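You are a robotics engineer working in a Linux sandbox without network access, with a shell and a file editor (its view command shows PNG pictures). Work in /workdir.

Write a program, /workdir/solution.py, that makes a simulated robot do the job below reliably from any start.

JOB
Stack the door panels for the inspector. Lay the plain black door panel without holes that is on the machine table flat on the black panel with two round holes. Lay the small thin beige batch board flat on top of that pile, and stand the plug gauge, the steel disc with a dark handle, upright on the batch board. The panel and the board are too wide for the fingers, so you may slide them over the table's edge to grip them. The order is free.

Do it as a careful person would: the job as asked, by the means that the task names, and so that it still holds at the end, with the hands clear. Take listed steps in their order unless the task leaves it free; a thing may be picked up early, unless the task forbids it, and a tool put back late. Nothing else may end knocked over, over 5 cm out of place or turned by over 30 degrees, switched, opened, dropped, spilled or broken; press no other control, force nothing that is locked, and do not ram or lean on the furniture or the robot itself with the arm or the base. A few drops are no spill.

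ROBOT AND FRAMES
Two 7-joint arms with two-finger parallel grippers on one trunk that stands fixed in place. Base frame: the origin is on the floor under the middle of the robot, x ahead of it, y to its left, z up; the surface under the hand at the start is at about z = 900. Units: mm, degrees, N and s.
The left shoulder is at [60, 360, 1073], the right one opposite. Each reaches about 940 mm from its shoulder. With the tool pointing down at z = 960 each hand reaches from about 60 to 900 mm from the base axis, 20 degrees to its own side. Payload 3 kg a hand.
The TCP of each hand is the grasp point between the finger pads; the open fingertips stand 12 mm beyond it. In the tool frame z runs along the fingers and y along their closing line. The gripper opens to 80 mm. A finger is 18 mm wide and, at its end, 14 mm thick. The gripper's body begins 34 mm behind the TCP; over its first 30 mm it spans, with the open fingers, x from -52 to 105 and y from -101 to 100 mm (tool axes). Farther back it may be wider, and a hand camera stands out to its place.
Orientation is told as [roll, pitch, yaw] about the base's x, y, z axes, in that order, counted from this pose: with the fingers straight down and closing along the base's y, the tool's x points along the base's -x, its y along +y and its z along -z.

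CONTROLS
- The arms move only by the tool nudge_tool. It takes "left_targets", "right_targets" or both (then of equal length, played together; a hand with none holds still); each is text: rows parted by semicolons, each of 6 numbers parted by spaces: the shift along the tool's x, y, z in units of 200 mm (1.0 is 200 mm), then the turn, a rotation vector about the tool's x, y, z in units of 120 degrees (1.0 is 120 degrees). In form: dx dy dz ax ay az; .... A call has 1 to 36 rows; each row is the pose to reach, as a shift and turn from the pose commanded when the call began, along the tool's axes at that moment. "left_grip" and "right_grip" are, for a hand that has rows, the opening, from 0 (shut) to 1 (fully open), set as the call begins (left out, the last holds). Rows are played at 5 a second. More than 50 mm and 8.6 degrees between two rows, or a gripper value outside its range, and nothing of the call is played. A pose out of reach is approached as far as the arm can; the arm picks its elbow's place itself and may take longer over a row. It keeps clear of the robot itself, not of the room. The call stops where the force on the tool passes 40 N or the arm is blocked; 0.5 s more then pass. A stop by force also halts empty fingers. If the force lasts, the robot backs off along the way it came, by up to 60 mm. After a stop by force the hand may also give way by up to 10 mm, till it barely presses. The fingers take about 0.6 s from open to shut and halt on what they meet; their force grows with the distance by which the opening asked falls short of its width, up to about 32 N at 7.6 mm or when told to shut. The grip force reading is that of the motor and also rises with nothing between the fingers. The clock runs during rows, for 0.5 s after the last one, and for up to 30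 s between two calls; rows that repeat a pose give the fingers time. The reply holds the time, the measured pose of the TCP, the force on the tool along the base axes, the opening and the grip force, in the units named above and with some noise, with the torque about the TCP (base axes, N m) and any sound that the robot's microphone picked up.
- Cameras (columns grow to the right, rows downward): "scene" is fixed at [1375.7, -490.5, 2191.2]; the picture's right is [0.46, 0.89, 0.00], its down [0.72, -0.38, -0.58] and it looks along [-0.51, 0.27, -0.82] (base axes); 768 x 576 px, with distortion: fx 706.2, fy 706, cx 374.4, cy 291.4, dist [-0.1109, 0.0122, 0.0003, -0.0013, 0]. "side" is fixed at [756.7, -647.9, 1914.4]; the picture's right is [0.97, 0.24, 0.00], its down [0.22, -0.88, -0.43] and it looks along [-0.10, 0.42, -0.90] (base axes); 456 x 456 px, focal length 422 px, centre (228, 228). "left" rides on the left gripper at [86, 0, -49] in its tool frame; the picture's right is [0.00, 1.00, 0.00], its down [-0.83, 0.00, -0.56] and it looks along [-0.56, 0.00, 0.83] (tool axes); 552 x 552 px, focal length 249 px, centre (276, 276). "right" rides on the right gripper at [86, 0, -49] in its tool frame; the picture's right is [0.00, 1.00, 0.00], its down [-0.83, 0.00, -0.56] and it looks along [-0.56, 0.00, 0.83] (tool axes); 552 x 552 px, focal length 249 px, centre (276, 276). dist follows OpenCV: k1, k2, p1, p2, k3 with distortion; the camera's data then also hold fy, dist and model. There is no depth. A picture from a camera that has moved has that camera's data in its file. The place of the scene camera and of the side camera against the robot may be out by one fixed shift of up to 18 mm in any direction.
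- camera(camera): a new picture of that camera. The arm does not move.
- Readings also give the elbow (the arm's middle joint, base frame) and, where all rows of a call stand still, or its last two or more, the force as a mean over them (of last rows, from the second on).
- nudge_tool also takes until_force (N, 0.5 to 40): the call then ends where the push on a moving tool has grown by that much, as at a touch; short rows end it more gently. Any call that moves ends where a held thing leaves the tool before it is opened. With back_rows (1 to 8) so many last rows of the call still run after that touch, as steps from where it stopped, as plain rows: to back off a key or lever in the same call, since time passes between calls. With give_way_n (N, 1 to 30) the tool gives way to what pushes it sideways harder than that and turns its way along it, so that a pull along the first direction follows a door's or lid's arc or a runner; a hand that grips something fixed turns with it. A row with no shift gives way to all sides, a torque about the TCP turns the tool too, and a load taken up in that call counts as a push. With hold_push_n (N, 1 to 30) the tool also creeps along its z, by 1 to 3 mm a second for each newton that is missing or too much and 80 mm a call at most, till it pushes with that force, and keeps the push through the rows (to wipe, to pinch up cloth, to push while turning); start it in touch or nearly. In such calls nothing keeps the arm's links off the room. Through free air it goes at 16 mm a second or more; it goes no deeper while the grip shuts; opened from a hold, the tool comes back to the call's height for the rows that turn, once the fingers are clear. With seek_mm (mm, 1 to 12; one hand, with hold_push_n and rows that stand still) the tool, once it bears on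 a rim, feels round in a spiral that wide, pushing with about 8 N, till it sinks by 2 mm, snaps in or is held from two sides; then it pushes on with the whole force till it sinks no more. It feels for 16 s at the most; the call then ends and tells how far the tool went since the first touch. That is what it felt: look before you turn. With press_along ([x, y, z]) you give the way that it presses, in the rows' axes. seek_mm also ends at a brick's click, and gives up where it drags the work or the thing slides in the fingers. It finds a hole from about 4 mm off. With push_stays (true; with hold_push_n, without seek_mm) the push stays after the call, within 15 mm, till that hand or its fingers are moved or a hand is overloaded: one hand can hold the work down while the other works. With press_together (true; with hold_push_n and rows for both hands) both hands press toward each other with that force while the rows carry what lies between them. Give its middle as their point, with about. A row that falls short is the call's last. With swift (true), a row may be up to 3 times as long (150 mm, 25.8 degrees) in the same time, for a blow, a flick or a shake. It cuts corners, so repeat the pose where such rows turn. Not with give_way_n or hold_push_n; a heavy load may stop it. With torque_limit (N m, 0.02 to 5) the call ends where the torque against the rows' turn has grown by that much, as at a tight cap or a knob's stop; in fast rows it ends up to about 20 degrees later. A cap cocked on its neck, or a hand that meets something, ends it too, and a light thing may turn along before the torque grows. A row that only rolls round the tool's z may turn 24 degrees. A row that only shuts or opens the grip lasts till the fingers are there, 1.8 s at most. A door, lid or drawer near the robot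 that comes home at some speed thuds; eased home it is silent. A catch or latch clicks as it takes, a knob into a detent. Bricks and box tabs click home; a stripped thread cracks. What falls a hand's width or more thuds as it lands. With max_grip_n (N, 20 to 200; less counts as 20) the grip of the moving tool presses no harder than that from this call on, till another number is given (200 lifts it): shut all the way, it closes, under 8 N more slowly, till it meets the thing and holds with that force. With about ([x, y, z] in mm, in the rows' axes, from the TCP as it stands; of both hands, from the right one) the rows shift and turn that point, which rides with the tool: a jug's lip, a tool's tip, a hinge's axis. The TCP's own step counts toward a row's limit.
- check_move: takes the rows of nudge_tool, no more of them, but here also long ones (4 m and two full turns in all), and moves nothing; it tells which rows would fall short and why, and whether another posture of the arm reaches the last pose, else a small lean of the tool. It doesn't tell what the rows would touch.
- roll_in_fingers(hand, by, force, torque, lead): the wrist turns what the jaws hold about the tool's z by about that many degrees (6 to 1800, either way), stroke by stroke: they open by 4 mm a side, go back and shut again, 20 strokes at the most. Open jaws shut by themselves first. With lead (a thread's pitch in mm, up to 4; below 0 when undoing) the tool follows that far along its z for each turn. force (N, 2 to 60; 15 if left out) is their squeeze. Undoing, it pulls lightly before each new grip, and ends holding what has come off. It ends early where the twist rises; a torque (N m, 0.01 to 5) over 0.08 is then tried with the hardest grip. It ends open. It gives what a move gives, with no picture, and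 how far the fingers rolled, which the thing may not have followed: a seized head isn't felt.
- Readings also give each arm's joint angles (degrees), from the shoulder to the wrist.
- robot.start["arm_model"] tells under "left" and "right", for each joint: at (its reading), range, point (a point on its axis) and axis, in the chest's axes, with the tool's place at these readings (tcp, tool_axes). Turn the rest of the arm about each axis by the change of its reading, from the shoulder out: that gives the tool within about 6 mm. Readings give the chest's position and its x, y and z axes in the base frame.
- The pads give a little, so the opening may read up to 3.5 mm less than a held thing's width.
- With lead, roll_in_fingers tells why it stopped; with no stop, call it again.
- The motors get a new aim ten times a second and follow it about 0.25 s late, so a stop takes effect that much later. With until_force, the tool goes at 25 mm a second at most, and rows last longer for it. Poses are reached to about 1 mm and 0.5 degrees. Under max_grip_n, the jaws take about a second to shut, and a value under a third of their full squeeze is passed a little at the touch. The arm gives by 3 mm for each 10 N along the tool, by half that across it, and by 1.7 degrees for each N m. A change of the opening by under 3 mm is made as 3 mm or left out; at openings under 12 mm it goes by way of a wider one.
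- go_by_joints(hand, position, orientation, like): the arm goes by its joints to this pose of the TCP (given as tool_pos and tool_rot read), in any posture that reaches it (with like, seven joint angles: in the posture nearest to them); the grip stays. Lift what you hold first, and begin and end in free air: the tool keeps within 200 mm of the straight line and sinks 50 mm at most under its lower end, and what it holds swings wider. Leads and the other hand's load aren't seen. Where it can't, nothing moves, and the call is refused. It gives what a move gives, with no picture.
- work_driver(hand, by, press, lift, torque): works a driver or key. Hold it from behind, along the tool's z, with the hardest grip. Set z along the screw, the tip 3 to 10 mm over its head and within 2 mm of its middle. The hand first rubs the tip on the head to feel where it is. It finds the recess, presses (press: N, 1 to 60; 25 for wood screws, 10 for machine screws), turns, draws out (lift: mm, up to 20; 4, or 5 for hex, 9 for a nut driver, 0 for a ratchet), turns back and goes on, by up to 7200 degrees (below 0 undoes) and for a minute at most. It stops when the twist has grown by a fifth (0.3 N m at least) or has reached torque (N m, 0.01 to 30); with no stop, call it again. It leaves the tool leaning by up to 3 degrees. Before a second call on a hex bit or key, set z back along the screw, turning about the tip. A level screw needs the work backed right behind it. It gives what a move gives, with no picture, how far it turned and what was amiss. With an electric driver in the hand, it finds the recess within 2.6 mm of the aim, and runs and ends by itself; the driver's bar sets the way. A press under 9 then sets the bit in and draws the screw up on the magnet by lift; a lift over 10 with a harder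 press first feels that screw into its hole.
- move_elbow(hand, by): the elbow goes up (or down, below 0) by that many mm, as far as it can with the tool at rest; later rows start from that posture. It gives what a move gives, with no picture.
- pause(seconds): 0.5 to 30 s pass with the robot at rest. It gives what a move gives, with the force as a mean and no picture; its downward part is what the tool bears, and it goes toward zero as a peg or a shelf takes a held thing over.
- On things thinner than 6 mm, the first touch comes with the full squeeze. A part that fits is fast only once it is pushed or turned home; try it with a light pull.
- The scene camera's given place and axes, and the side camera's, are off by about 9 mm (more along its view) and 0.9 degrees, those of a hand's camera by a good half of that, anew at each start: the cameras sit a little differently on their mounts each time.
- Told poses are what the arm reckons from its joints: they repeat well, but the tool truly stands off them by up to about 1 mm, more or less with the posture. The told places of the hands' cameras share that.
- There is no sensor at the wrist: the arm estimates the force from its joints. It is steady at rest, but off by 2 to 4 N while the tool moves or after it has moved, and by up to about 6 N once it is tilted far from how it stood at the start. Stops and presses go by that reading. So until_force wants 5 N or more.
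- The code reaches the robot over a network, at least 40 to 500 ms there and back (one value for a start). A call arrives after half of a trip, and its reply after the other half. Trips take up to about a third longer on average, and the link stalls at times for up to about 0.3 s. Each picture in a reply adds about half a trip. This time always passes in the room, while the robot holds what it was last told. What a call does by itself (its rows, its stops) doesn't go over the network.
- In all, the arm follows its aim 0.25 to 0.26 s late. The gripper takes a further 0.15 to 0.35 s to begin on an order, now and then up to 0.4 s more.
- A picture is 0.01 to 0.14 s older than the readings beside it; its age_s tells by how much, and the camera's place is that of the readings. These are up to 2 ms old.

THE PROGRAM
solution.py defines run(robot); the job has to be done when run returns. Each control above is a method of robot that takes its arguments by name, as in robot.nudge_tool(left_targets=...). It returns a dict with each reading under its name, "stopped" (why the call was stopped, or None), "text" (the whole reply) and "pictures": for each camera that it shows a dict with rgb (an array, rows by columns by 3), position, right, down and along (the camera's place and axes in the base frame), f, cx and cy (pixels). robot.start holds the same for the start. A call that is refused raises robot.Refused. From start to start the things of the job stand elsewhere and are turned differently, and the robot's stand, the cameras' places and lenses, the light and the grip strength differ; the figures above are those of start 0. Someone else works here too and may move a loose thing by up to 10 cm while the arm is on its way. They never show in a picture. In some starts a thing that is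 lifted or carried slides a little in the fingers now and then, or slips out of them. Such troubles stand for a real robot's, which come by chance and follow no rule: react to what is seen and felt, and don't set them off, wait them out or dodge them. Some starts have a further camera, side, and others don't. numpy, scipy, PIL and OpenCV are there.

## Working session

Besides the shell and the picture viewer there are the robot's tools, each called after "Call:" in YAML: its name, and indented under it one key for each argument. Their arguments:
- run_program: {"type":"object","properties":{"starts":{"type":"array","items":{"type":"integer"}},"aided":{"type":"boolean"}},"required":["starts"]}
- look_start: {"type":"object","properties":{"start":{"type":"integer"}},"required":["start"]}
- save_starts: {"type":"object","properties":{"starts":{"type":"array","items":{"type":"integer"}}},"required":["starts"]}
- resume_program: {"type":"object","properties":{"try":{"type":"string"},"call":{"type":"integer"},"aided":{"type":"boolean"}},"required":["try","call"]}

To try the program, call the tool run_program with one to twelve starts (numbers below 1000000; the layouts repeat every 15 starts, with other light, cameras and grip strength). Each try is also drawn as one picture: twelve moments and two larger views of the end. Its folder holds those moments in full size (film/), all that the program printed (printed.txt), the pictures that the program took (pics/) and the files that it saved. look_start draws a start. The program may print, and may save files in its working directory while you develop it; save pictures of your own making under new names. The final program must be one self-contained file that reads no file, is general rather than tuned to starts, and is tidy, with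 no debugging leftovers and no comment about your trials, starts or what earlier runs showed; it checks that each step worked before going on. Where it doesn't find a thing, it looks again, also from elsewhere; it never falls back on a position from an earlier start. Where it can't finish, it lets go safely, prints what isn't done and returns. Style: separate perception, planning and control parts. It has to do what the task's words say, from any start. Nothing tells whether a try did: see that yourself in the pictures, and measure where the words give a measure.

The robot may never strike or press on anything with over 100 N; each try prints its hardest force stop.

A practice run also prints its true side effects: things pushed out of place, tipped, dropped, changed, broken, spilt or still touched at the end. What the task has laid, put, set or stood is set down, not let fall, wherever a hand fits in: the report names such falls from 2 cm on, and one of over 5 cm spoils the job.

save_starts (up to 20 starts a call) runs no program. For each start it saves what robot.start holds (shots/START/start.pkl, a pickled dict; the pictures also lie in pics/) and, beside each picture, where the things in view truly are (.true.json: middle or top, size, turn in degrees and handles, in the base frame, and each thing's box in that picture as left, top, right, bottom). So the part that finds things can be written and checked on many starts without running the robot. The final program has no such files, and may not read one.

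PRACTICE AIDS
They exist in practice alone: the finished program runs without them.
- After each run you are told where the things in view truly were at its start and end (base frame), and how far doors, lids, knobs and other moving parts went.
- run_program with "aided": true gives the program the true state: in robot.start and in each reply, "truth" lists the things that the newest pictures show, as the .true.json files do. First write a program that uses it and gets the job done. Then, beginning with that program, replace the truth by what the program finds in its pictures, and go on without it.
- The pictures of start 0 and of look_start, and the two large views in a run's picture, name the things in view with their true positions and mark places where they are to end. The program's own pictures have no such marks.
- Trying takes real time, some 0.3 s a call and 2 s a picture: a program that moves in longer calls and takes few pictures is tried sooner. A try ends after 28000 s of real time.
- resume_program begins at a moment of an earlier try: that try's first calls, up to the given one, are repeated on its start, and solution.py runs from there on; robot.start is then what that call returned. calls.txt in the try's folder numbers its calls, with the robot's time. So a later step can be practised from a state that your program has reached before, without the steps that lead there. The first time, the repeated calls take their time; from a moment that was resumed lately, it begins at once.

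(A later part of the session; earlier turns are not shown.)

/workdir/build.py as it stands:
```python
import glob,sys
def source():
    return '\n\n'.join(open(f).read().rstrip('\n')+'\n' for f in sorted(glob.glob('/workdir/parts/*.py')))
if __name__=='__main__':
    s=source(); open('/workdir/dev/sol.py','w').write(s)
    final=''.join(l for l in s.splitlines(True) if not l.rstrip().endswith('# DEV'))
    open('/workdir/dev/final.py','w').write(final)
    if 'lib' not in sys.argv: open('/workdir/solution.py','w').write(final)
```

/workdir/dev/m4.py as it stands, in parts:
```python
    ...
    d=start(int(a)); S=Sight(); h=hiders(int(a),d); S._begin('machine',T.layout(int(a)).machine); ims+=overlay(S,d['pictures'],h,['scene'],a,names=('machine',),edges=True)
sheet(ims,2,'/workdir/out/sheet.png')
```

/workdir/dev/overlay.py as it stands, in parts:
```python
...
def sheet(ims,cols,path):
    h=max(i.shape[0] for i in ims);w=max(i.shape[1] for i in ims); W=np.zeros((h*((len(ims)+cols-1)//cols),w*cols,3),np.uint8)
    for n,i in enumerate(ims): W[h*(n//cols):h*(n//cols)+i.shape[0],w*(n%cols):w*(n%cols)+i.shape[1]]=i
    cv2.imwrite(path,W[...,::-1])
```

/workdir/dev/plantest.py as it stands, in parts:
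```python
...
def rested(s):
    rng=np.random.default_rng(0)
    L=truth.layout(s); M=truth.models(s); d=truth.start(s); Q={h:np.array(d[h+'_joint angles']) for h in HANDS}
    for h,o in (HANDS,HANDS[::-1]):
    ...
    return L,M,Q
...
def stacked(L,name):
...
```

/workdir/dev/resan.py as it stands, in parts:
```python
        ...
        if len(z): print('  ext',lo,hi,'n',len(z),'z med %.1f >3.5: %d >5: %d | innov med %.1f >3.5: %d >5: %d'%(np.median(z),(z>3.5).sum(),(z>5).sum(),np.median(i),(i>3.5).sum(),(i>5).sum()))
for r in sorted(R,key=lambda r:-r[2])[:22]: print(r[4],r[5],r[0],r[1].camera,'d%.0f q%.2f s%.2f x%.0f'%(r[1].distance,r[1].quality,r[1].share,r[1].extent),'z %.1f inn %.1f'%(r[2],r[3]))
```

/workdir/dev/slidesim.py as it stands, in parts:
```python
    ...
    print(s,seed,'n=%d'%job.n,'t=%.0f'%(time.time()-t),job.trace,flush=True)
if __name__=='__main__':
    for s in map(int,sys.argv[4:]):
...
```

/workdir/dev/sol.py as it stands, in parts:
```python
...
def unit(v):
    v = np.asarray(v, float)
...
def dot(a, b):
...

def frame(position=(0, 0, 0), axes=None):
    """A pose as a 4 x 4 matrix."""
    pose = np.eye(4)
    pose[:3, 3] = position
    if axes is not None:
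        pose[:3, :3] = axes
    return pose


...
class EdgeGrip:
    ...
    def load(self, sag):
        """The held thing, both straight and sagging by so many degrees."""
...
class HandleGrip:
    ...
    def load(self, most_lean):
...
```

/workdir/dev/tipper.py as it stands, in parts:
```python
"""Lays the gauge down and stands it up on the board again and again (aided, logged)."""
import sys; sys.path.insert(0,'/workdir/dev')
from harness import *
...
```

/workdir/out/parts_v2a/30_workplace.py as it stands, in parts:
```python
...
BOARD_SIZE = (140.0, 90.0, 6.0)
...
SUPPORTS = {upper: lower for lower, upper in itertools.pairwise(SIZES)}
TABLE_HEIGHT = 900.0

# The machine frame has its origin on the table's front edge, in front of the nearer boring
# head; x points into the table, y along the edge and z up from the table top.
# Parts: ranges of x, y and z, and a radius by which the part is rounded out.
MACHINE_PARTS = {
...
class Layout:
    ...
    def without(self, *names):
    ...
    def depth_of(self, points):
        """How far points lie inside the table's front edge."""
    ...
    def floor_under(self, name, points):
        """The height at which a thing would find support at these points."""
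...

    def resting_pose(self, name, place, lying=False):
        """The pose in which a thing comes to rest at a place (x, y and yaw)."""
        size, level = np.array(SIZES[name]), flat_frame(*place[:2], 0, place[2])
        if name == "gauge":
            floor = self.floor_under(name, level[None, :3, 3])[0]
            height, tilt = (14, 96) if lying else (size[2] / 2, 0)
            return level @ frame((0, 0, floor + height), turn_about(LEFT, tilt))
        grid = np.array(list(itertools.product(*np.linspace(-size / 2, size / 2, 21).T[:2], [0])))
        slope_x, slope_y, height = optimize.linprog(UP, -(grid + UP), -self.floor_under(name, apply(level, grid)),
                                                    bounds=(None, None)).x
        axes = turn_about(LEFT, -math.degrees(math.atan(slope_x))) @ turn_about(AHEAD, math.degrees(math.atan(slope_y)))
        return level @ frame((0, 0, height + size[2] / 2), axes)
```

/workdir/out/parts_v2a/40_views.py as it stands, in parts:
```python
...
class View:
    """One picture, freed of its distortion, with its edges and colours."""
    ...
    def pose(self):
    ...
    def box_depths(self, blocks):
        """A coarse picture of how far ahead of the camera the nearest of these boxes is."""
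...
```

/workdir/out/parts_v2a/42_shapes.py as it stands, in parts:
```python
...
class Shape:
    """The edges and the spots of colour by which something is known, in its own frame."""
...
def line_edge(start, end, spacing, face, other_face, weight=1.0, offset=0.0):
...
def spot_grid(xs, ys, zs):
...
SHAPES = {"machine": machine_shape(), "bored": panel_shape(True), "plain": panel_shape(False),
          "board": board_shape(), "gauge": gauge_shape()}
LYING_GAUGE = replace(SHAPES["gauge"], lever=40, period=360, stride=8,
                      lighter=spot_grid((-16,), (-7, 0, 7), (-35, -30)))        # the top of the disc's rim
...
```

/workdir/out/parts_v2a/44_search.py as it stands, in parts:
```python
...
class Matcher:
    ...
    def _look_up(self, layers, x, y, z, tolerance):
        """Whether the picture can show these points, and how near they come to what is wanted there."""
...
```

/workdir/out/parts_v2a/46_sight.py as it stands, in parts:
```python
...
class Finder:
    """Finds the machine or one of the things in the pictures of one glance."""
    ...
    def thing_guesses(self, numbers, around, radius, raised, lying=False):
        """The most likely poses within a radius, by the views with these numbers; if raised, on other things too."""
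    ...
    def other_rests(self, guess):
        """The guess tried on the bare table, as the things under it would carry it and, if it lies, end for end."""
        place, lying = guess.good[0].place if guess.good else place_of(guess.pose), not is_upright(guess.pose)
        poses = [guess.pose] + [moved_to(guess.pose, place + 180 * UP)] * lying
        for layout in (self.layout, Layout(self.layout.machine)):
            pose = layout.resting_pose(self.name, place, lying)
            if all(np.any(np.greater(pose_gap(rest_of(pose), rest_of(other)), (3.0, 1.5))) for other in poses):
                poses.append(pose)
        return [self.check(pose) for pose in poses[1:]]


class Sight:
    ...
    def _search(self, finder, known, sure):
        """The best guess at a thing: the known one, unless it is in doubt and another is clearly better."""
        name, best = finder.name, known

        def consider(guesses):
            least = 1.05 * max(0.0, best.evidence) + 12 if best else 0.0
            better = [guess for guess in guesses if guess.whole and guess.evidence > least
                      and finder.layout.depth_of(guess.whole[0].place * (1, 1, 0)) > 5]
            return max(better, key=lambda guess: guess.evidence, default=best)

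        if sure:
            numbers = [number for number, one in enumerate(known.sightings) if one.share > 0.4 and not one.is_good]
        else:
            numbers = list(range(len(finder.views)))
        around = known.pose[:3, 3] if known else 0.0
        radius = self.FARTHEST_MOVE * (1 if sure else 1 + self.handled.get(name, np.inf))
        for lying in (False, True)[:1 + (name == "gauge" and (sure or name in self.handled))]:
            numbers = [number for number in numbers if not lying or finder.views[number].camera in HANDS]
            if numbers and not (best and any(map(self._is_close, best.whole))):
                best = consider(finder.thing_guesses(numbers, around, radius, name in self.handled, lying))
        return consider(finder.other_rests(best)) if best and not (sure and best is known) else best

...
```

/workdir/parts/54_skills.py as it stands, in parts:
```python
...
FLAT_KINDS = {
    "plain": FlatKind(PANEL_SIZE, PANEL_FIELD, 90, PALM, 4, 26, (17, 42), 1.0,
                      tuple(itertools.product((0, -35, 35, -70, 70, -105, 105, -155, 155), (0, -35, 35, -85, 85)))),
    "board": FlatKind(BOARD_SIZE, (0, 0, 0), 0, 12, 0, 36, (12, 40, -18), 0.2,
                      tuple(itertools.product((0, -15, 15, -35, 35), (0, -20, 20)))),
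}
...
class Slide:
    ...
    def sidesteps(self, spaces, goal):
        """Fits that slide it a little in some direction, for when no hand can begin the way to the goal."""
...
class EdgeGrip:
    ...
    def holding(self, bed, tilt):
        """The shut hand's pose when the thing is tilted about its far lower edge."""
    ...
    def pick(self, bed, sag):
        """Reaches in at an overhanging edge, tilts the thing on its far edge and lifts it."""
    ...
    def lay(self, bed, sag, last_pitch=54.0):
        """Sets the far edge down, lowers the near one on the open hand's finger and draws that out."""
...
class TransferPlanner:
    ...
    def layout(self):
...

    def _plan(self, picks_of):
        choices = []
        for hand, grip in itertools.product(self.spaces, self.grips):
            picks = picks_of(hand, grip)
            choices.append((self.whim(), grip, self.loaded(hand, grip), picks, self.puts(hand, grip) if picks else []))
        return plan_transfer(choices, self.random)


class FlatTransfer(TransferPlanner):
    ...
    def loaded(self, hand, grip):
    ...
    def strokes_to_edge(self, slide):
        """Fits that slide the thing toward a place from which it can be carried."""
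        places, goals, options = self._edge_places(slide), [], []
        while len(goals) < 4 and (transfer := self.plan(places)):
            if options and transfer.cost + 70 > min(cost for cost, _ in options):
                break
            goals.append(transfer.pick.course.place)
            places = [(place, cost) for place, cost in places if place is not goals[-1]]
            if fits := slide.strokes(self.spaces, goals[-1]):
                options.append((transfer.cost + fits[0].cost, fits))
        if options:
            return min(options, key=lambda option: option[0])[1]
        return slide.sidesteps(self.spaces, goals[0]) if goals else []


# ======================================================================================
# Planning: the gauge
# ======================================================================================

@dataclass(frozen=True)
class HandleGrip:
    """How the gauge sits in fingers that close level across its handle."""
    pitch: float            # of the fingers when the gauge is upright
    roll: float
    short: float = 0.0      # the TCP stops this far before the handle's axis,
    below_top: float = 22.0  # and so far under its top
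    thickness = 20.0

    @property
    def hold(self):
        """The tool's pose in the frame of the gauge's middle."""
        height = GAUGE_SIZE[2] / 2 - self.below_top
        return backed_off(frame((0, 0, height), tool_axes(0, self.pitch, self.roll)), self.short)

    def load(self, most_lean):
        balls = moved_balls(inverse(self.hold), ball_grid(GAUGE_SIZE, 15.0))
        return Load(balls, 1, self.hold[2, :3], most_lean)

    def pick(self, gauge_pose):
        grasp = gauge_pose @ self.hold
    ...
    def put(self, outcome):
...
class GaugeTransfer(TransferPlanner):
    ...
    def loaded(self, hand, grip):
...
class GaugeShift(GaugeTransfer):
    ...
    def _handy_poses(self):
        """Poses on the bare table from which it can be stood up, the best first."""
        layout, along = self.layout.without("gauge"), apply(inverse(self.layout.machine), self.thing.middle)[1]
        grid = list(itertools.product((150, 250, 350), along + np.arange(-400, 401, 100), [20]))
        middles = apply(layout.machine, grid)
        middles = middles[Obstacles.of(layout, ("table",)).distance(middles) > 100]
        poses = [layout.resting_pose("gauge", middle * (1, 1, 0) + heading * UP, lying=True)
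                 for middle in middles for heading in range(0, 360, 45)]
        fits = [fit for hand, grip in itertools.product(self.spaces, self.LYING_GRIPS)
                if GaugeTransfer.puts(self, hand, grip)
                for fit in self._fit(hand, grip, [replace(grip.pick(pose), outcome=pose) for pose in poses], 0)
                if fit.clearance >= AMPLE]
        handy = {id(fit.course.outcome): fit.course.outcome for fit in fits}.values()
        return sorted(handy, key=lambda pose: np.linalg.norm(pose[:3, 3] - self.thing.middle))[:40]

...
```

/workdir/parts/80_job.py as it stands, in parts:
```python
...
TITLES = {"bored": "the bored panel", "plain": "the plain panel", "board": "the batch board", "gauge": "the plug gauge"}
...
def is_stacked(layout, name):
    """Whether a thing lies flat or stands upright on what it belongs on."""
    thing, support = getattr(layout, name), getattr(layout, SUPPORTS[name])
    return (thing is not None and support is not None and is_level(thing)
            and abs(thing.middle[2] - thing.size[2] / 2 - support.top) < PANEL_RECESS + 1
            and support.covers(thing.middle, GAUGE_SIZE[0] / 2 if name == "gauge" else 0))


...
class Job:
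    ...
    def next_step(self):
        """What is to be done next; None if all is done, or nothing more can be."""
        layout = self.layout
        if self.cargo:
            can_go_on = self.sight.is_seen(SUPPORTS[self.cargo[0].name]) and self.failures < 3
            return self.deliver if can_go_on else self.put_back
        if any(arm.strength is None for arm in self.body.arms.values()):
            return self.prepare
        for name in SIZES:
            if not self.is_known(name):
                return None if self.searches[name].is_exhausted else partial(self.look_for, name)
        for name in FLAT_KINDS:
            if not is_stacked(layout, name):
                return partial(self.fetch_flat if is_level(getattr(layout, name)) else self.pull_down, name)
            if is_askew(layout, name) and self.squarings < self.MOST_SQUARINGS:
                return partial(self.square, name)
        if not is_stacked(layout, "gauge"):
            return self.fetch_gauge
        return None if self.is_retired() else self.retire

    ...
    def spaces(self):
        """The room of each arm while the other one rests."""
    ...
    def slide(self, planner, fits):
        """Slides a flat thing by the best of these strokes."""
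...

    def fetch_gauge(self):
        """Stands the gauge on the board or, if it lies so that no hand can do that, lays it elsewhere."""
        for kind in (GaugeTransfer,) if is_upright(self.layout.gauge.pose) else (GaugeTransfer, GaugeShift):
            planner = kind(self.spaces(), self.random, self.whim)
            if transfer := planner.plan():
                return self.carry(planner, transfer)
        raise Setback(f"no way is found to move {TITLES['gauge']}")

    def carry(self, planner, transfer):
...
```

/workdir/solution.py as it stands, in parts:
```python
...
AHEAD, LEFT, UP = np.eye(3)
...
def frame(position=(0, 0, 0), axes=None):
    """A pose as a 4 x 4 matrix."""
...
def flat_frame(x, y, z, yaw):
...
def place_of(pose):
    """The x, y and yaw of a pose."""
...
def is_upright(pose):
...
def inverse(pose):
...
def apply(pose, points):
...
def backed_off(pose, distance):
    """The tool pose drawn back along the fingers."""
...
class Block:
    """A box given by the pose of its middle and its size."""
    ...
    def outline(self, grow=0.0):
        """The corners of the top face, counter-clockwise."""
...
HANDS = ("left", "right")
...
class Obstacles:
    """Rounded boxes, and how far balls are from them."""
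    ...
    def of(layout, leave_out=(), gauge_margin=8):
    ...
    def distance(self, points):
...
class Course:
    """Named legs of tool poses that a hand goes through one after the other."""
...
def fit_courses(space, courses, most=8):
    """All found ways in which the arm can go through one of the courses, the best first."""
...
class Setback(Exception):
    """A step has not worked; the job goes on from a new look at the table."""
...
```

```bash
cd /workdir
cp -r parts out/parts_v2; sed -n 1,121p parts/42_shapes.py; grep -n "def place_of" -A32 parts/10_geometry.py; grep -n "def is_upright" -A3 parts/*.py
```

```text
# ======================================================================================
# Perception: what the machine and the things look like
# ======================================================================================

@dataclass(frozen=True)
class Shape:
    """The edges and the spots of colour by which something is known, in its own frame."""
    edges: np.ndarray
    spots: dict                 # colour: points; the first colour is that of its middle, too
    lever: float                # how far its edges are from the axis about which it may be turned
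    period: float               # it looks the same after a turn of so many degrees
    stride: float               # mm between the places that a search tries first
    clearness: float            # the share of its edges that a picture usually shows
    lighter: np.ndarray = None  # points that are lighter than the spots of its first colour

    @property
    def body(self):
        """The first colour and its spots."""
        return next(iter(self.spots.items()))


def edge_rows(points, pieces, face, other_face, weight, offset=0.0):
    """Samples of edges as rows of 14 numbers.

    The point, the piece of edge that it stands for, the normals of the two faces that meet there (it
    shows if one of them does), its weight, and how far aside it is seen (on something round).
    """
    rows = np.zeros((len(points), 14), np.float32)
    for columns, values in zip(np.split(rows, (3, 6, 9, 12, 13), axis=1),
                               (points, pieces, face, other_face, weight, offset)):
        columns[:] = values
    return rows


def line_edge(start, end, spacing, face, other_face, weight=1.0, offset=0.0):
    way = np.subtract(end, start)
    count = max(1, round(np.linalg.norm(way) / spacing))
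    points = start + (np.arange(count)[:, None] + 0.5) / count * way
    return edge_rows(points, way / count, face, other_face, weight, offset)


def rim_edges(corners, spacing, face=None, weight=1.0):
    """A level outline; it shows with that face, or where the wall on its right-hand side does."""
    ends = np.roll(corners, -1, 0)
    return np.concatenate([line_edge(start, end, spacing, wall, wall if face is None else face, weight)
                           for start, end, wall in zip(corners, ends, unit(np.cross(ends - corners, UP)))])


def box_edges(x, y, z, spacing):
    """The top and the foot of a box that spans these ranges."""
    top = Block.spanning(np.eye(4), x, y, z).outline()
    return np.concatenate([rim_edges(top, spacing, UP), rim_edges(top - (z[1] - z[0]) * UP, spacing)])


def ring_edges(middle, radius, count, face=None, weight=1.0):
    outward = turn_about(UP, np.arange(count) * 360 / count)[:, :, 0]
    return edge_rows(middle + radius * outward, np.cross(UP, outward) * 2 * math.pi * radius / count,
                     outward, outward if face is None else face, weight)


def post_edges(foot, height, radius, spacing):
    """The two sides of an upright cylinder."""
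    return np.concatenate([line_edge(foot, foot + height * UP, spacing, AHEAD, -AHEAD, offset=side * radius)
                           for side in (-1, 1)])


def spot_grid(xs, ys, zs):
    return np.array(list(itertools.product(xs, ys, zs)), np.float32)


def panel_shape(bored):
    x, y, z = ((-side / 2, side / 2) for side in PANEL_SIZE)
    field = Block.spanning(np.eye(4), (-132, 132), (-65, 65), z).outline()
    edges = [box_edges(x, y, z, 20), rim_edges(field[::-1], 22, weight=0.6)]
    spots = {"dark": spot_grid((-165, -80, 0, 80, 165), (-80, 0, 80), z[1:])}
    if not bored:
        return Shape(np.concatenate(edges), spots | {"not warm": spot_grid((-121, 121), (-90, 90), z[1:])},
                     180, 180, 20, 0.9)
    holes = spot_grid((-121.5, 121.5), (-90,), z[1:])
    return Shape(np.concatenate(edges + [ring_edges(hole, 17.5, 8, UP) for hole in holes]),
                 spots | {"warm": holes}, 180, 360, 20, 0.9)


def board_shape():
    top = Block(np.eye(4), BOARD_SIZE).outline()
    return Shape(rim_edges(top, 10, UP), {"beige": spot_grid((-60, 0, 60), (-20, 0, 20), top[:1, 2])}, 70, 180, 10, 0.9)


def gauge_shape():
    foot = -GAUGE_SIZE[2] / 2 * UP
    disc = foot + 12.5 * UP
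    edges = [post_edges(foot + 20 * UP, 55, 10.5, 6), ring_edges(-foot, 10, 14, UP), ring_edges(disc, 17.5, 20, UP),
             ring_edges(disc, 7.5, 8), ring_edges(foot, 17.5, 14, weight=0.5)]
    return Shape(np.concatenate(edges), {"black": spot_grid((0,), (0,), (-5, 10, 25))}, 0, 0, 6, 0.8,
                 lighter=ring_edges(disc, 14, 8)[:, :3])


def machine_shape():
    edges = [line_edge((0, -1500, 0), (0, 638, 0), 40, UP, -AHEAD),
             box_edges((347, 373), (-113, 240), (0, 16), 25),                   # the fence
             box_edges((277, 537), (-1270, -1092), (0, 24), 40),                # the hinge tray
             box_edges((564, 602), (-879, -359), (134, 332), 40)]               # the control box
    edges += [line_edge((x, y, 134), (x, y, 332), 30, np.sign(x - 583) * AHEAD, np.sign(y + 619) * LEFT)
              for x in (564, 602) for y in (-879, -359)]
    for head in np.array([(145, 0, 236), (145, 244, 236)]):
        edges += [post_edges(head, 64, 42, 20), ring_edges(head, 42, 14), post_edges(head + 150 * UP, 90, 23, 30)]
    return Shape(np.concatenate(edges), {}, 700, 360, 25, 0.7)


SHAPES = {"machine": machine_shape(), "bored": panel_shape(True), "plain": panel_shape(False),
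          "board": board_shape(), "gauge": gauge_shape()}
LYING_GAUGE = replace(SHAPES["gauge"], lever=40, period=360, stride=8,
                      lighter=spot_grid((-16,), (-7, 0, 7), (-35, -30)))        # the top of the disc's rim

# Lines of points before, on and beyond where the board's upper face may have its lettering: along either long edge.
LETTERING = np.array([[spot_grid(range(-54, 55, 2), [side * (y + aside)], [BOARD_SIZE[2] / 2])
                       for side in (1, -1) for y in range(30, 36)] for aside in (-7, 0, 7)])

# In the tool frame, but for y: where the back of a finger's pad meets the finger, as the hand's camera sees it.
PAD_BORDER = np.concatenate([np.linspace((8, 0, -2.8), (8, 0, 9.2), 8), np.linspace((6, 0, -4.8), (-8, 0, -4.8), 8)])
PAD_THICKNESS = 10.0
65:def place_of(pose):
66-    """The x, y and yaw of a pose."""
67-    return np.array([*pose[:2, 3], heading_of(pose[:3, 1]) - 90])
68-
69-
70-def place_frames(places, height=0.0):
71-    return frames(places * (1, 1, 0) + height * UP, turn_about(UP, places[:, 2]))
72-
73-
74-def rest_of(pose):
75-    """The height and tilt of a pose."""
76-    return inverse(place_frames(place_of(pose)[None])[0]) @ pose
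77-
78-
79-def moved_to(pose, place):
80-    """The pose with the same height and tilt at another place."""
81-    return place_frames(place[None])[0] @ rest_of(pose)
82-
83-
84-def is_upright(pose):
85-    return pose[2, 2] > 0.7
86-
87-
88-def inverse(pose):
89-    return frame(-pose[:3, :3].T @ pose[:3, 3], pose[:3, :3].T)
90-
91-
92-def apply(pose, points):
93-    return np.asarray(points, float) @ pose[:3, :3].T + pose[:3, 3]
94-
95-
96-def shifted(pose, by):
97-    """The pose moved by a vector of the base frame."""
parts/10_geometry.py:84:def is_upright(pose):
parts/10_geometry.py-85-    return pose[2, 2] > 0.7
parts/10_geometry.py-86-
parts/10_geometry.py-87-
```

```bash
cd /workdir && sed -n 1,201p parts/44_search.py; sed -n 36,100p parts/46_sight.py
```

```text
# ======================================================================================
# Perception: finding a shape in one picture
# ======================================================================================

NEIGHBOURS = np.array(list(itertools.product((-1, 0, 1), repeat=3)), float)
CHANCE = 0.5                # a place whose quality is under this speaks against the thing


@dataclass(frozen=True)
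class Sighting:
    """Where one picture shows a thing."""
    camera: str
    error: np.ndarray           # of the camera's mount, as it was taken to be
    distance: float
    place: np.ndarray
    covariance: np.ndarray
    sensitivity: np.ndarray     # how the place changes with the error of the camera's mount
    extent: float               # how many pixels of its edges ought to show
    share: float                # how much of the whole thing that is
    quality: float              # about 1 if they do show and its colours are right
    calibrates: bool = True     # whether it is safe enough from mistakes to tell how the camera sits

    @property
    def evidence(self):
        return self.extent * (self.quality - CHANCE)

    @property
    def is_good(self):
        return self.quality > 0.72 and self.extent > 40 and self.share > 0.1

    @property
    def is_whole(self):
        """Whether it is enough to know the thing by."""
        return self.is_good and self.share > 0.55


class Matcher:
    """Rates places (x, y and yaw) of a shape by how well they fit one picture."""

    BLUR = 1.5                  # pixels by which an edge may be off at the best

    def __init__(self, view, shape, rest, depths):
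        """rest is the shape's height and tilt, as a pose; depths tell what hides it."""
        self.view, self.shape, self.rest, self.depths = view, shape, rest, depths
        self.camera = view.pose

    def _poses(self, places, mount=np.eye(4)):
        """The shape's poses in the camera's frame."""
        return np.float32(inverse(self.camera @ mount) @ place_frames(places) @ self.rest)

    @staticmethod
    def _turned(poses, vectors):
        return (poses[:, :3, :3].reshape(-1, 3) @ vectors.T).reshape(len(poses), 3, -1).swapaxes(0, 1)

    def _project(self, poses, points):
        """Picture coordinates (in focal lengths) and depths of points, for each pose."""
        x, y, z = self._turned(poses, points) + poses[:, :3, 3].T[..., None]
        z = np.maximum(z, 1)
        return x / z, y / z, z

    def _edges(self, poses, edges):
        """Picture coordinates, depths and pieces (in pixels) of edge samples, and whether they face the camera."""
        points, pieces, face, other_face, _, offsets = np.split(edges, (3, 6, 9, 12, 13), axis=1)
        x, y, z = self._project(poses, points)
        along = self._turned(poses, pieces)
        across, down = (along[0] - x * along[2]) / z, (along[1] - y * along[2]) / z
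        if offsets.any():
            # the plane through the eye and a cylinder's axis has the normal (down, -across, slant)
            slant = y * across - x * down
            aside = offsets.T * np.sqrt(across ** 2 + down ** 2 + slant ** 2) / (across ** 2 + down ** 2 + 1e-12) / z
            x, y = x + aside * down, y - aside * across
        eyes = -np.einsum("kij,ki->kj", poses[:, :3, :3], poses[:, :3, 3])
        facing = (eyes @ face.T > dot(face, points)) | (eyes @ other_face.T > dot(other_face, points))
        return x, y, z, across * self.view.focus, down * self.view.focus, facing

    def _look_up(self, layers, x, y, z, tolerance):
        """Whether the picture can show these points, and how near they come to what is wanted there."""
        view = self.view
        row, column = view.pixels(x, y)
        shown = view.valid[row, column] & (z > 30) & (z < self.depths[row // COARSE, column // COARSE])
        slack = np.maximum(tolerance * view.focus / z, self.BLUR)
        return shown, np.exp(-0.5 * (view.gaps[layers, row, column] / slack) ** 2)

    def _colour(self, poses, colour, points, tolerance):
        return self._look_up(DIRECTIONS + COLOURS.index(colour), *self._project(poses, points), tolerance)

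    def _match(self, poses, tolerance, every=1):
        """For each pose: the edge samples' weights, which of them are shown and matched, and the quality."""
        edges = self.shape.edges[::every]
        x, y, z, across, down, facing = self._edges(poses, edges)
        layers = np.rint(np.arctan2(down, across) * (DIRECTIONS / math.pi)).astype(np.int32) % DIRECTIONS
        shown, matches = self._look_up(layers, x, y, z, tolerance)
        lengths = np.minimum(np.hypot(across, down), np.linalg.norm(edges[:, 3:6], axis=1))
        weights = lengths * (every * edges[:, 12]) * facing
        quality = dot(weights * shown, matches) / (dot(weights, shown) + 1e-6) / self.shape.clearness
        for colour, points in self.shape.spots.items():
            in_sight, right = self._colour(poses, colour, points, tolerance)
            quality -= 1.5 * dot(in_sight, 1 - right) / (in_sight.sum(1) + 0.5)
        if self.shape.lighter is not None:
            light, dark = (self.view.lightness[self.view.pixels(*self._project(poses, points)[:2])].mean(1)
                           for points in (self.shape.lighter, self.shape.body[1]))
            steepness = unit(poses[:, :3, 3]) @ -self.camera[2, :3]      # seen from low down, steel mirrors the room
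            quality -= np.clip(1.5 * (0.25 - light + dark), 0, 0.5) * np.clip((steepness - 0.4) / 0.3, 0, 1)
        return weights, shown, matches, quality

    def evidence(self, places, tolerance, every=1):
        rated = (self._match(self._poses(part), tolerance, every)
                 for part in np.array_split(places, len(places) // 500 + 1))
        return np.concatenate([dot(weights, shown) * (quality - CHANCE) for weights, shown, _, quality in rated])

    def steps(self, step):
        """A step in x, y and yaw that moves the shape's edges by about so many mm."""
        return np.array([step, step, math.degrees(step / self.shape.lever) if self.shape.lever else 0.0])

    def _climb(self, places, step, finest=0.5, cost=lambda places: 0.0):
        """The best place near these, which lie about a step apart."""
        while True:
            best = places[np.argsort(cost(places) - self.evidence(places, 0.6 * step))[:10]]
            if step <= finest:
                return best[0]
            step /= 2
            places = np.unique(np.round((best[:, None] + NEIGHBOURS * self.steps(step)).reshape(-1, 3), 3), axis=0)

    def near(self, place, reach):
        """The sighting of the shape within about so many mm of a place."""
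        count = min(5, math.ceil(reach / 5))
        offsets = np.array(list(itertools.product(range(-count, count + 1), repeat=3))) * self.steps(reach / count)
        weights, shown, _, _ = self._match(self._poses(place[None]), reach)

        def cost(places):
            away = (places - place) / np.maximum(self.steps(reach), 1e-6)
            return 0.04 * (dot(weights, shown) + 30) * dot(away, away)

        return self.sighting(self._climb(np.unique(place + offsets, axis=0), reach / count, cost=cost))

    def likely_places(self, middles):
        """The best few places of the shape with its middle at one of these points, a stride apart."""
        stride, (colour, spots) = self.shape.stride, self.shape.body
        places = np.column_stack([middles[:, :2], np.zeros(len(middles))])
        shown, right = self._colour(self._poses(places), colour, spots.mean(0)[None], 0.6 * stride)
        yaws = np.arange(0, self.shape.period, self.steps(stride)[2]) if self.shape.lever else np.zeros(1)
        places = (places[(shown & (right > 0.4))[:, 0], None] + yaws[:, None] * UP).reshape(-1, 3)
        if not len(places):
            return []
        peaks = distinct(places, self.evidence(places, 0.6 * stride, every=2), self.steps(2.5 * stride), 12)
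        return [self._climb(peak + NEIGHBOURS * self.steps(stride / 2), stride / 2, finest=1.5) for peak in peaks]

    def sighting(self, place):
        poses = self._poses(place[None])
        (weights,), (shown,), (matches,), (quality,) = self._match(poses, 0.0)
        x, y, _, across, down, _ = self._edges(poses, self.shape.edges)
        moved_x, moved_y = self._edges(np.concatenate(
            [self._poses(place + 0.1 * np.eye(3)),
             *(self._poses(place[None], mount_frame(error)) for error in 0.1 * np.eye(6))]), self.shape.edges)[:2]
        aside = ((moved_x - x) * down - (moved_y - y) * across) / (np.hypot(across, down) + 1e-6)
        slopes = aside * self.view.focus / 0.1
        information = (slopes * (weights * shown * (matches > 0.5)) / 30) @ np.float64(slopes.T)
        covariance = np.linalg.inv(information[:3, :3] + np.eye(3) / 100 ** 2)
        extent = dot(weights, shown)
        colours_shown = all(self._colour(poses, *spots, 0.0)[0].any() for spots in self.shape.spots.items())
        share = colours_shown * extent / (weights.sum() + 1e-6)
        return Sighting(self.view.camera, self.view.error, np.linalg.norm(poses[0, :3, 3]), place, covariance,
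                        covariance @ information[:3, 3:], extent, share, quality)

    def shows_lettering(self, place):
        """Whether the board at this place has its lettering up; None if the picture cannot tell."""
        poses = self._poses(place[None])
        x, y, z = (values.reshape(LETTERING.shape[:3]) for values in self._project(poses, LETTERING.reshape(-1, 3)))
        shown = self._look_up(0, x, y, z, 0.0)[0].all(0)
        if shown.mean(1).min() < 0.6 or z.max() > 400 or unit(poses[0, :3, 3]) @ -poses[0, :3, 2] < 0.65:
            return None
        before, on, beyond = self.view.lightness[self.view.pixels(x, y)]
        return bool((dot(np.minimum(before, beyond) - on, shown) / shown.sum(1)).max() > 0.05)


def distinct(places, scores, apart, most):
    """The best places that differ from each other by more than so much."""
    places, chosen = places[np.argsort(-scores)[:4000]], []
    while len(places) and len(chosen) < most:
        chosen.append(places[0])
        places = places[(np.abs(places - places[0]) > apart).any(1)]
    return chosen


def hand_camera_shift(view, opening):
    """How far a hand's camera sits off its told place, by the borders between light fingers and dark pads.

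    None if they are not seen.
    """
    def lightness(shifts, aside):
        border = np.concatenate([PAD_BORDER + side * (opening / 2 + PAD_THICKNESS + aside) * LEFT for side in (1, -1)])
        points = apply(inverse(HAND_CAMERA), border) - shifts[:, None]
        columns, rows = (points[..., :2] / points[..., 2:] * view.focus + view.centre).T
        return ndimage.map_coordinates(view.lightness, (rows, columns), order=1, mode="nearest").mean(0)

    best = np.zeros(3)
    for step, count in ((1.0, 22), (0.2, 5)):
        shifts = best + step * np.array(list(itertools.product(range(-count, count + 1), repeat=3)))
        contrast = lightness(shifts, 0.6) - lightness(shifts, -0.6)
        best = shifts[contrast.argmax()]
    return best if contrast.max() > 0.4 else None
    def good(self):
        return sorted((sighting for sighting in self.sightings if sighting.is_good), key=lambda one: -one.evidence)

    @property
    def whole(self):
        return [sighting for sighting in self.good if sighting.is_whole]


class Finder:
    """Finds the machine or one of the things in the pictures of one glance."""

    def __init__(self, name, layout, views, depths):
        """depths tell for each view what robot and machine hide."""
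        self.name, self.layout, self.views, self.bare_depths = name, layout, views, depths
        upper = [thing.grown(3) for thing in (layout.things().values() if name == "machine" else layout.above(name))]
        self.depths = [np.where(np.isfinite(view.box_depths(upper)), 0, depth) for view, depth in zip(views, depths)]

    def matchers(self, pose):
        shape = SHAPES[self.name] if is_upright(pose) else LYING_GAUGE
        return [Matcher(view, shape, rest_of(pose), depths) for view, depths in zip(self.views, self.depths)]

    def check(self, pose, reach=50.0):
        """What the pictures show at a pose, or clearly enough within reach of it."""
        sightings = []
        for matcher in self.matchers(pose):
            close = matcher.near(place_of(pose), 10.0)
            in_doubt = close.quality < 0.95 and close.extent
            wide = matcher.near(place_of(pose), reach) if in_doubt and reach > 10 else close
            sightings.append(wide if wide.is_whole and wide.evidence > 1.1 * close.evidence + 5 else close)
        guess = Guess(pose, sightings)
        return Guess(pose, [replace(one, quality=0.0) for one in sightings]) if self._is_other_panel(guess) else guess

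    def _is_other_panel(self, guess):
        """Whether what is taken for the plain panel fits the bored one better."""
        bored = self.layout.bored
        if self.name != "plain" or bored is None or not bored.covers(guess.pose[:3, 3]):
            return False
        other = Finder("bored", self.layout.without("plain"), self.views, self.bare_depths)
        return other.check(bored.pose, 10.0).evidence > max(0.0, guess.evidence)

    def machine_guess(self):
        matchers, places = self.matchers(frame(TABLE_HEIGHT * UP)), machine_places()
        evidence = sum(matcher.evidence(places, 20.0, every=3) for matcher in matchers)
        guesses = [Guess(flat_frame(*place[:2], TABLE_HEIGHT, place[2]), [one.near(place, 50.0) for one in matchers])
                   for place in distinct(places, evidence, (70, 70, 6), 16)]
        return max(guesses, key=lambda guess: guess.evidence)

    def thing_guesses(self, numbers, around, radius, raised, lying=False):
        """The most likely poses within a radius, by the views with these numbers; if raised, on other things too."""
        stride = (LYING_GAUGE if lying else SHAPES[self.name]).stride
        grid = np.array(np.meshgrid(*(np.arange(*span, stride) for span in WORK_AREA), [0])).reshape(3, -1).T
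        middles = apply(self.layout.machine, grid)
        middles = middles[np.linalg.norm((middles - around)[:, :2], axis=1) < radius]
        middles = middles[Obstacles.of(Layout(self.layout.machine), ("table",)).distance(middles + 5 * UP) > 0]
        floors = np.round((self.layout.floor_under(self.name, middles) - TABLE_HEIGHT) / 6) * 6
        on_table = Layout(self.layout.machine).resting_pose(self.name, np.zeros(3), lying)
        found = []
        for floor in np.unique(floors if raised else 0):
            rest = shifted(on_table, floor * UP)
            for matcher in np.array(self.matchers(rest))[numbers]:
                found += [(matcher.sighting(place), rest)
                          for place in matcher.likely_places(middles[floors == floor])]
        found = sorted((pair for pair in found if pair[0].quality > 0.6 and pair[0].share > 0.4),
                       key=lambda pair: -pair[0].evidence)
        return [self.check(moved_to(rest, sighting.place)) for sighting, rest in found[:4]]
```

```bash
cd /workdir && export OMP_NUM_THREADS=1 OPENBLAS_NUM_THREADS=1; grep -n "beige" -B3 -A3 parts/40_views.py | head -40; cat parts/56_looks.py; cat > dev/stand606.py <<'EOF'
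"""Pictures of the standing board in 039/606."""
import sys; sys.path.insert(0,'/workdir/dev')
import glob,json,truth as T
from sol import *
def pic(f):
    p={k:np.array(v) if isinstance(v,list) else v for k,v in json.load(open(f[:-4]+'.json')).items()}; p['rgb']=cv2.imread(f)[...,::-1].copy(); return p
FILES=[f for f in sorted(glob.glob('/workdir/runs/039_start606/pics/*.png')) if int(f.split('/')[-1][:3])>=235]
MID=np.array([524,-525,970.])
if __name__=='__main__':
    ims=[]
    for f in FILES:
        p=pic(f); d=MID-p['position']; z=d@p['along']
        if z<50: continue
        u,v=p['cx']+p['f']*d@p['right']/z,p['cy']+p['f']*d@p['down']/z; n=f.split('/')[-1][:-4]
        if not(20<u<p['rgb'].shape[1]-20 and 20<v<p['rgb'].shape[0]-20) or n[4] =='s' and not n.startswith('23'): continue
        r=int(max(30,110*p['f']/z)); im=cv2.resize(cv2.getRectSubPix(p['rgb'][...,::-1].copy(),(2*r,2*r),(u,v)),(150,150)); cv2.putText(im,'%s %d'%(n,np.linalg.norm(d)),(2,12),0,.4,(0,255,255),1); ims.append(im)
    ims+=[np.zeros_like(ims[0])]*(-len(ims)%7); cv2.imwrite('/workdir/out/sheet.png',np.vstack([np.hstack(ims[i:i+7]) for i in range(0,len(ims),7)]))
EOF
python3 dev/stand606.py
```

```text
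3-# ======================================================================================
4-
5-DIRECTIONS = 12             # edges are sorted into this many directions
6:COLOURS = ("dark", "black", "warm", "not warm", "beige")
7-COARSE = 4                  # what hides the table is worked out for every fourth pixel
8-
9-
# ======================================================================================
# Planning: where to look from
# ======================================================================================

SIGHT_LINE = np.array([-0.293, 0.0, 0.956])     # in the tool frame: the middle of what the fingers leave free
PATCHES = [((depth, depth + 320), (along, along + 380), (0, 20))        # of the table, in the machine frame
           for depth in (0, 280) for along in range(-1300, 300, 380)]


class Search:
    """The looks that have been spent on a thing since it was last known, and where to look next."""

    def __init__(self):
        self.targets, self.eyes = [], []
        self.patches = list(PATCHES)

    @property
    def is_exhausted(self):
        return not self.patches

    def has_dwelt_on(self, thing):
        return sum(np.linalg.norm(target.middle - thing.middle) < 60 for target in self.targets) >= 3

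    def next_target(self, layout, name):
        """The thing where it is thought to be; when that has not helped, the patches of the table from near to far."""
        thing = getattr(layout, name)
        if thing is not None and not self.has_dwelt_on(thing):
            self.targets.append(thing)
            return thing
        near = np.array([450, 0, TABLE_HEIGHT]) if thing is None else thing.middle
        self.patches.sort(key=lambda patch: np.linalg.norm(Block.spanning(layout.machine, *patch).middle - near))
        return Block.spanning(layout.machine, *self.patches.pop(0))


def look_fits(space, target, shun):
    """Fits that show a box to the hand's camera, from places well away from the shunned ones."""
    points = np.concatenate([target.outline(), [target.outline().mean(0)]])
    middle, distance, courses = points.mean(0), 190 + max(target.size) / 2.5, []
    for heading, (pitch, roll), farther in itertools.product(
            range(0, 360, 30), ((90, 0), (75, 0), (60, 0), (73, 180), (55, 180), (40, 180), (25, 180)), (0, -70, 70)):
        axes = tool_axes(heading, pitch, roll)
        sight = axes @ SIGHT_LINE
        eye = middle - (distance + farther) * sight
        cost = math.degrees(math.acos(-sight[2])) / 1.5 + abs(farther) / 7
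        cost += sum(max(0.0, 0.8 * distance - np.linalg.norm(eye - place)) for place in shun)
        rays = points + np.linspace(0.1, 1, 24)[:, None, None] * (eye - points)
        cost += 150 * (space.room.distance(rays) < 0).any(0).mean()
        courses.append(Course({"look": [frame(eye - axes @ HAND_CAMERA[:3, 3], axes)]}, cost))
    gaps = space.hand_clearance(np.array([course.steps[0] for course in courses]))
    return fit_courses(space, [course for course, gap in zip(courses, gaps) if gap >= AMPLE + 10], most=4)
```

View /workdir/out/sheet.png

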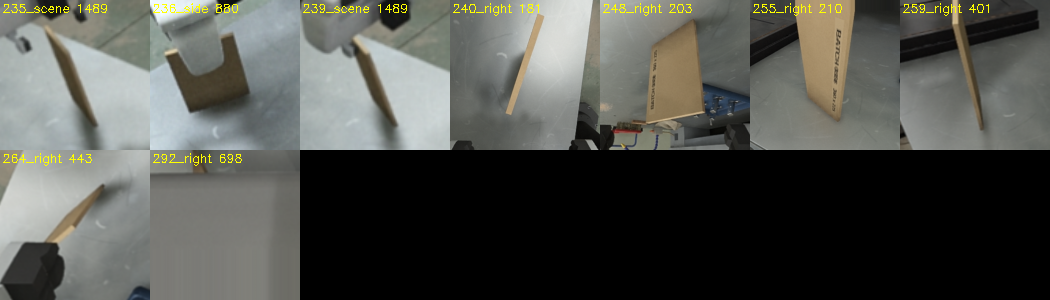

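```bash
cd /workdir && export OMP_NUM_THREADS=1 OPENBLAS_NUM_THREADS=1; python3 - <<'EOF'
def edit(p,*pairs):
    p='parts/'+p; s=open(p).read()
    for a,b in pairs:
        assert s.count(a)==1,(p,a); s=s.replace(a,b)
    open(p,'w').write(s)
edit('30_workplace.py',
 ('def resting_pose(self, name, place, lying=False):\n        """The pose in which a thing comes to rest at a place (x, y and yaw)."""',
  'def resting_pose(self, name, place, tipped=False):\n        """The pose in which a thing comes to rest at a place (x, y and yaw); maybe tipped, if it is one that can be."""'),
 ('''        if name == "gauge":
            floor = self.floor_under(name, level[None, :3, 3])[0]
            height, tilt = (14, 96) if lying else (size[2] / 2, 0)
''','''        if tipped or name == "gauge":
            floor = self.floor_under(name, level[None, :3, 3])[0]
            height, tilt = TIPPED_RESTS[name] if tipped else (size[2] / 2, 0)
'''),
 ('TABLE_HEIGHT = 900.0\n','''TABLE_HEIGHT = 900.0

# What slips from a hand may come to rest tipped, the board on its end and the gauge on its side: height and tilt.
TIPPED_RESTS = {"board": (BOARD_SIZE[0] / 2, 90), "gauge": (14, 96)}
'''))
edit('30_workplace.py',('"""The pose in which a thing comes to rest at a place (x, y and yaw); maybe tipped, if it is one that can be."""','"""The pose in which a thing comes to rest at a place (x, y and yaw)."""'))
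edit('42_shapes.py',
 ('def gauge_shape():','''def standing_board_shape():
    """Either face may be the one that shows."""
    corners = Block(np.eye(4), BOARD_SIZE).outline()
    edges = [line_edge(start * (1, 1, side), end * (1, 1, side), 10, side * UP, side * UP)
             for side in (1, -1) for start, end in zip(corners, np.roll(corners, -1, 0))]
    return Shape(np.concatenate(edges), {"beige": spot_grid((-50, 0, 50), (-20, 0, 20), (0,))}, 45, 180, 10, 0.9)


def gauge_shape():'''),
 ('''LYING_GAUGE = replace(SHAPES["gauge"], lever=40, period=360, stride=8,
                      lighter=spot_grid((-16,), (-7, 0, 7), (-35, -30)))        # the top of the disc's rim
''','''TIPPED_SHAPES = {"board": standing_board_shape(),
                 "gauge": replace(SHAPES["gauge"], lever=40, period=360, stride=8,
                                  lighter=spot_grid((-16,), (-7, 0, 7), (-35, -30)))}       # the top of the disc's rim
'''))
s=open('parts/46_sight.py').read()
s=s.replace('shape = SHAPES[self.name] if is_upright(pose) else LYING_GAUGE','shape = (SHAPES if is_upright(pose) else TIPPED_SHAPES)[self.name]')
s=s.replace('(LYING_GAUGE if lying else SHAPES[self.name]).stride','(TIPPED_SHAPES if tipped else SHAPES)[self.name].stride')
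s=s.replace('(name == "gauge" and (sure or name in self.handled))','(name in TIPPED_RESTS and (sure or name in self.handled))')
s=s.replace('if it lies, end for end','if tipped, turned about')
import re
s=re.sub(r'\blying\b','tipped',s); open('parts/46_sight.py','w').write(s)
edit('56_looks.py',
 ('''    for heading, (pitch, roll), farther in''','''    face = target.pose[:3, 2] if target.size == BOARD_SIZE else UP
    for heading, (pitch, roll), farther in'''),
 ('math.acos(-sight[2])','math.acos(min(1.0, abs(sight @ face)))'))
edit('54_skills.py',
 ('self.resting_pose','self.resting_pose') if False else ('layout.resting_pose("gauge", middle * (1, 1, 0) + heading * UP, lying=True)','layout.resting_pose("gauge", middle * (1, 1, 0) + heading * UP, tipped=True)'),
 ('''        layout, along = self.layout.without("gauge"), apply(inverse(self.layout.machine), self.thing.middle)[1]
        grid = list(itertools.product((150, 250, 350), along + np.arange(-400, 401, 100), [20]))
        middles = apply(layout.machine, grid)
        middles = middles[Obstacles.of(layout, ("table",)).distance(middles) > 100]
        poses = [layout.resting_pose("gauge", middle * (1, 1, 0) + heading * UP, tipped=True)
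                 for middle in middles for heading in range(0, 360, 45)]
''','''        poses = [self.layout.resting_pose("gauge", place, tipped=True) for place in self._bare_places(100)]
'''),
 ('''    def _plan(self, picks_of):
''','''    def _bare_places(self, room):
        """Places (x, y and yaw) near the thing with so many mm of bare table all round."""
        along = apply(inverse(self.layout.machine), self.thing.middle)[1]
        grid = list(itertools.product((150, 250, 350), along + np.arange(-400, 401, 100), [20]))
        middles = apply(self.layout.machine, grid)
        middles = middles[Obstacles.of(self.layout.without(self.name), ("table",)).distance(middles) > room]
        return [middle * (1, 1, 0) + heading * UP for middle in middles for heading in range(0, 360, 45)]

    def _plan(self, picks_of):
'''),
 ('''        return slide.sidesteps(self.spaces, goals[0]) if goals else []
''','''        return slide.sidesteps(self.spaces, goals[0]) if goals else []


class BoardShift(FlatTransfer):
    """Plans how a board that stands on its end is taken from above and laid flat on the table."""

    def __init__(self, spaces, random, whim):
        super().__init__(spaces, "board", 4.0, False, random, whim)

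    def _lay_courses(self, grip):
        for x, y, heading in self._bare_places(125):
            course = grip.lay(flat_frame(x, y, self.layout.table_height, heading), self.sag)
            course.cost = math.dist((x, y), self.thing.middle[:2]) / 20 + self.layout.depth_of((x, y, 0)) / 10
            yield course

    def _picks_from_above(self, hand, grip):
        courses = []
        for heading in place_of(self.thing.pose)[2] + np.array([0, 180]):
            foot = flat_frame(*self.thing.middle[:2], self.thing.middle[2] - grip.length / 2, heading)
            grasp = grip.holding(foot @ frame(-(grip.length + grip.thickness) / 2 * AHEAD), 90)
            courses.append(Course({"ready": [backed_off(grasp, 55)], "reach": [grasp],
                                   "lift": [backed_off(grasp, 40)]}))
        return fit_courses(self.loaded(hand, grip), courses)

    def plan(self):
        return self._plan(self._picks_from_above)
'''))
edit('80_job.py',
 ('''        for name in FLAT_KINDS:
            if not is_stacked''','''        if not is_upright(layout.board.pose):
            return self.lay_board_flat
        for name in FLAT_KINDS:
            if not is_stacked'''),
 ('2 if name == "gauge" else 0\n        if not self.sight.is_seen','2 if name == "gauge" else 1\n        if not self.sight.is_seen'),
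 ('''    def fetch_gauge(self):''','''    def lay_board_flat(self):
        planner = BoardShift(self.spaces(), self.random, self.whim)
        if not (transfer := planner.plan()):
            raise Setback(f"no way is found to lay {TITLES['board']} flat")
        self.carry(planner, transfer)

    def fetch_gauge(self):'''))
EOF
python3 build.py lib
sed -n '/masks\|"warm"\|chroma\|red, green/p' parts/40_views.py | head; cat > /tmp/s1.py <<'EOF'
import sys; sys.path.insert(0,'/workdir/dev')
from stand606 import *
from plantest import rested,spaces,stacked
import time
L,M,Q=rested(6); L=stacked(L,'plain')
for f in FILES:
    n=f.split('/')[-1][:-4]; cam=n[4:]
    if cam not in HANDS: continue
    v=View(cam,pic(f),np.zeros(6)); F=Finder('board',L,[v],[v.box_depths([L.plain])]); t=time.time()
    G=F.thing_guesses([0],MID,280,True,True)
    if G: print(n,'%.1fs'%(time.time()-t),[(np.round(g.sightings[0].place).tolist(),round(g.pose[2,3]),'q%.2f s%.2f'%(g.sightings[0].quality,g.sightings[0].share),round(g.evidence)) for g in G[:2]])
L=replace(L,board=Block(L.resting_pose('board',np.array([524,-525,-20.]),True),BOARD_SIZE)); t=time.time()
tr=BoardShift(spaces(L,M,Q),np.random.default_rng(0),lambda:0).plan()
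print(tr and (tr.pick.hand,tr.grip.roll,tr.grip.tilt,tr.pick.clearance,tr.put.clearance,np.round(tr.pick.course.legs['reach'][0][:3,3]),np.round(tr.put.course.outcome[:3,3])),time.time()-t)
EOF
python3 /tmp/s1.py
```

```text
COLOURS = ("dark", "black", "warm", "not warm", "beige")
def edge_masks(tones, valid):
    masks = np.zeros((DIRECTIONS, *edges.shape), bool)
    masks[:, edges] = np.abs(wrap(directions - np.arange(DIRECTIONS)[:, None] * 180 / DIRECTIONS, 180)) < 19
    return list(masks)
def colour_masks(rgb, tones):
                              for mask in edge_masks(tones, self.valid) + colour_masks(self.rgb, tones)])
248_right 0.1s [([516.0, -518.0, -200.0], 970, 'q0.88 s1.00', 168), ([515.0, -600.0, 19.0], 970, 'q0.95 s1.00', 138)]
255_right 0.1s [([568.0, -538.0, -249.0], 970, 'q1.07 s0.84', 177), ([614.0, -520.0, -249.0], 970, 'q1.08 s0.81', 165)]
259_right 0.1s [([519.0, -508.0, -194.0], 970, 'q0.98 s1.00', 141), ([513.0, -534.0, -194.0], 970, 'q0.95 s1.00', 135)]
264_right 0.1s [([519.0, -510.0, -199.0], 970, 'q0.68 s1.00', 37)]
('right', 90, 50, np.float64(43.63829519635314), np.float64(36.53502648559845), array([ 524., -525., 1028.]), array([ 550., -411.,  903.])) 0.5686712265014648
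```

```bash
cd /workdir && export OMP_NUM_THREADS=1 OPENBLAS_NUM_THREADS=1; cat > dev/ed.py <<'EOF'
def edit(p,*pairs):
    p='/workdir/parts/'+p; s=open(p).read()
    for a,b in pairs:
        assert s.count(a)==1,(p,a); s=s.replace(a,b)
    open(p,'w').write(s)
EOF
python3 - <<'EOF'
import sys; sys.path.insert(0,'dev')
from ed import edit
edit('42_shapes.py',
 ('''than the spots of its first colour
''','''than the spots of its first colour
    least_slant: float = 0.0    # sine of the angle to its face under which it would fit any straight edge
'''),
 ('''(-20, 0, 20), (0,))}, 45, 180, 10, 0.9)''','''(-20, 0, 20), (0,))}, 45, 180, 10, 0.9,
                 least_slant=0.22)'''))
edit('44_search.py',
 ('''        shown, matches = self._look_up(layers, x, y, z, tolerance)
''','''        shown, matches = self._look_up(layers, x, y, z, tolerance)
        shown &= np.abs(dot(unit(poses[:, :3, 3]), poses[:, :3, 2]))[:, None] >= self.shape.least_slant
'''))
EOF
python3 build.py lib; python3 /tmp/s1.py | cut -c1-220; grep -n "def colour_masks" -A14 parts/40_views.py
```

```text
248_right 0.1s [([516.0, -518.0, -200.0], 970, 'q0.88 s1.00', 168), ([516.0, -518.0, -200.0], 970, 'q0.88 s1.00', 168)]
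255_right 0.1s [([529.0, -517.0, -198.0], 970, 'q1.03 s0.77', 181), ([529.0, -517.0, -198.0], 970, 'q1.03 s0.77', 181)]
('right', 90, 50, np.float64(43.63829519635314), np.float64(36.53502648559845), array([ 524., -525., 1028.]), array([ 550., -411.,  903.])) 0.578557014465332
28:def colour_masks(rgb, tones):
29-    """The pixels of each of the COLOURS, with the camera's colour cast taken out."""
30-    brightness, warmth = rgb.mean(-1), tones[..., 0] - tones[..., 2]
31-    warmth -= np.percentile(warmth[::COARSE, ::COARSE], 30)
32-    warm = warmth > 0.17
33-    return [(brightness < 170) & ~warm, (brightness < 110) & ~warm, warm, ~warm, (brightness > 90) & warm]
34-
35-
36-class View:
37-    """One picture, freed of its distortion, with its edges and colours."""
38-
39-    def __init__(self, camera, picture, error):
40-        """error is what is known of how the camera sits off its told pose."""
41-        self.camera, self.error, self.focus = camera, error, picture["f"]
42-        axes = np.column_stack([picture[axis] for axis in ("right", "down", "along")])
```

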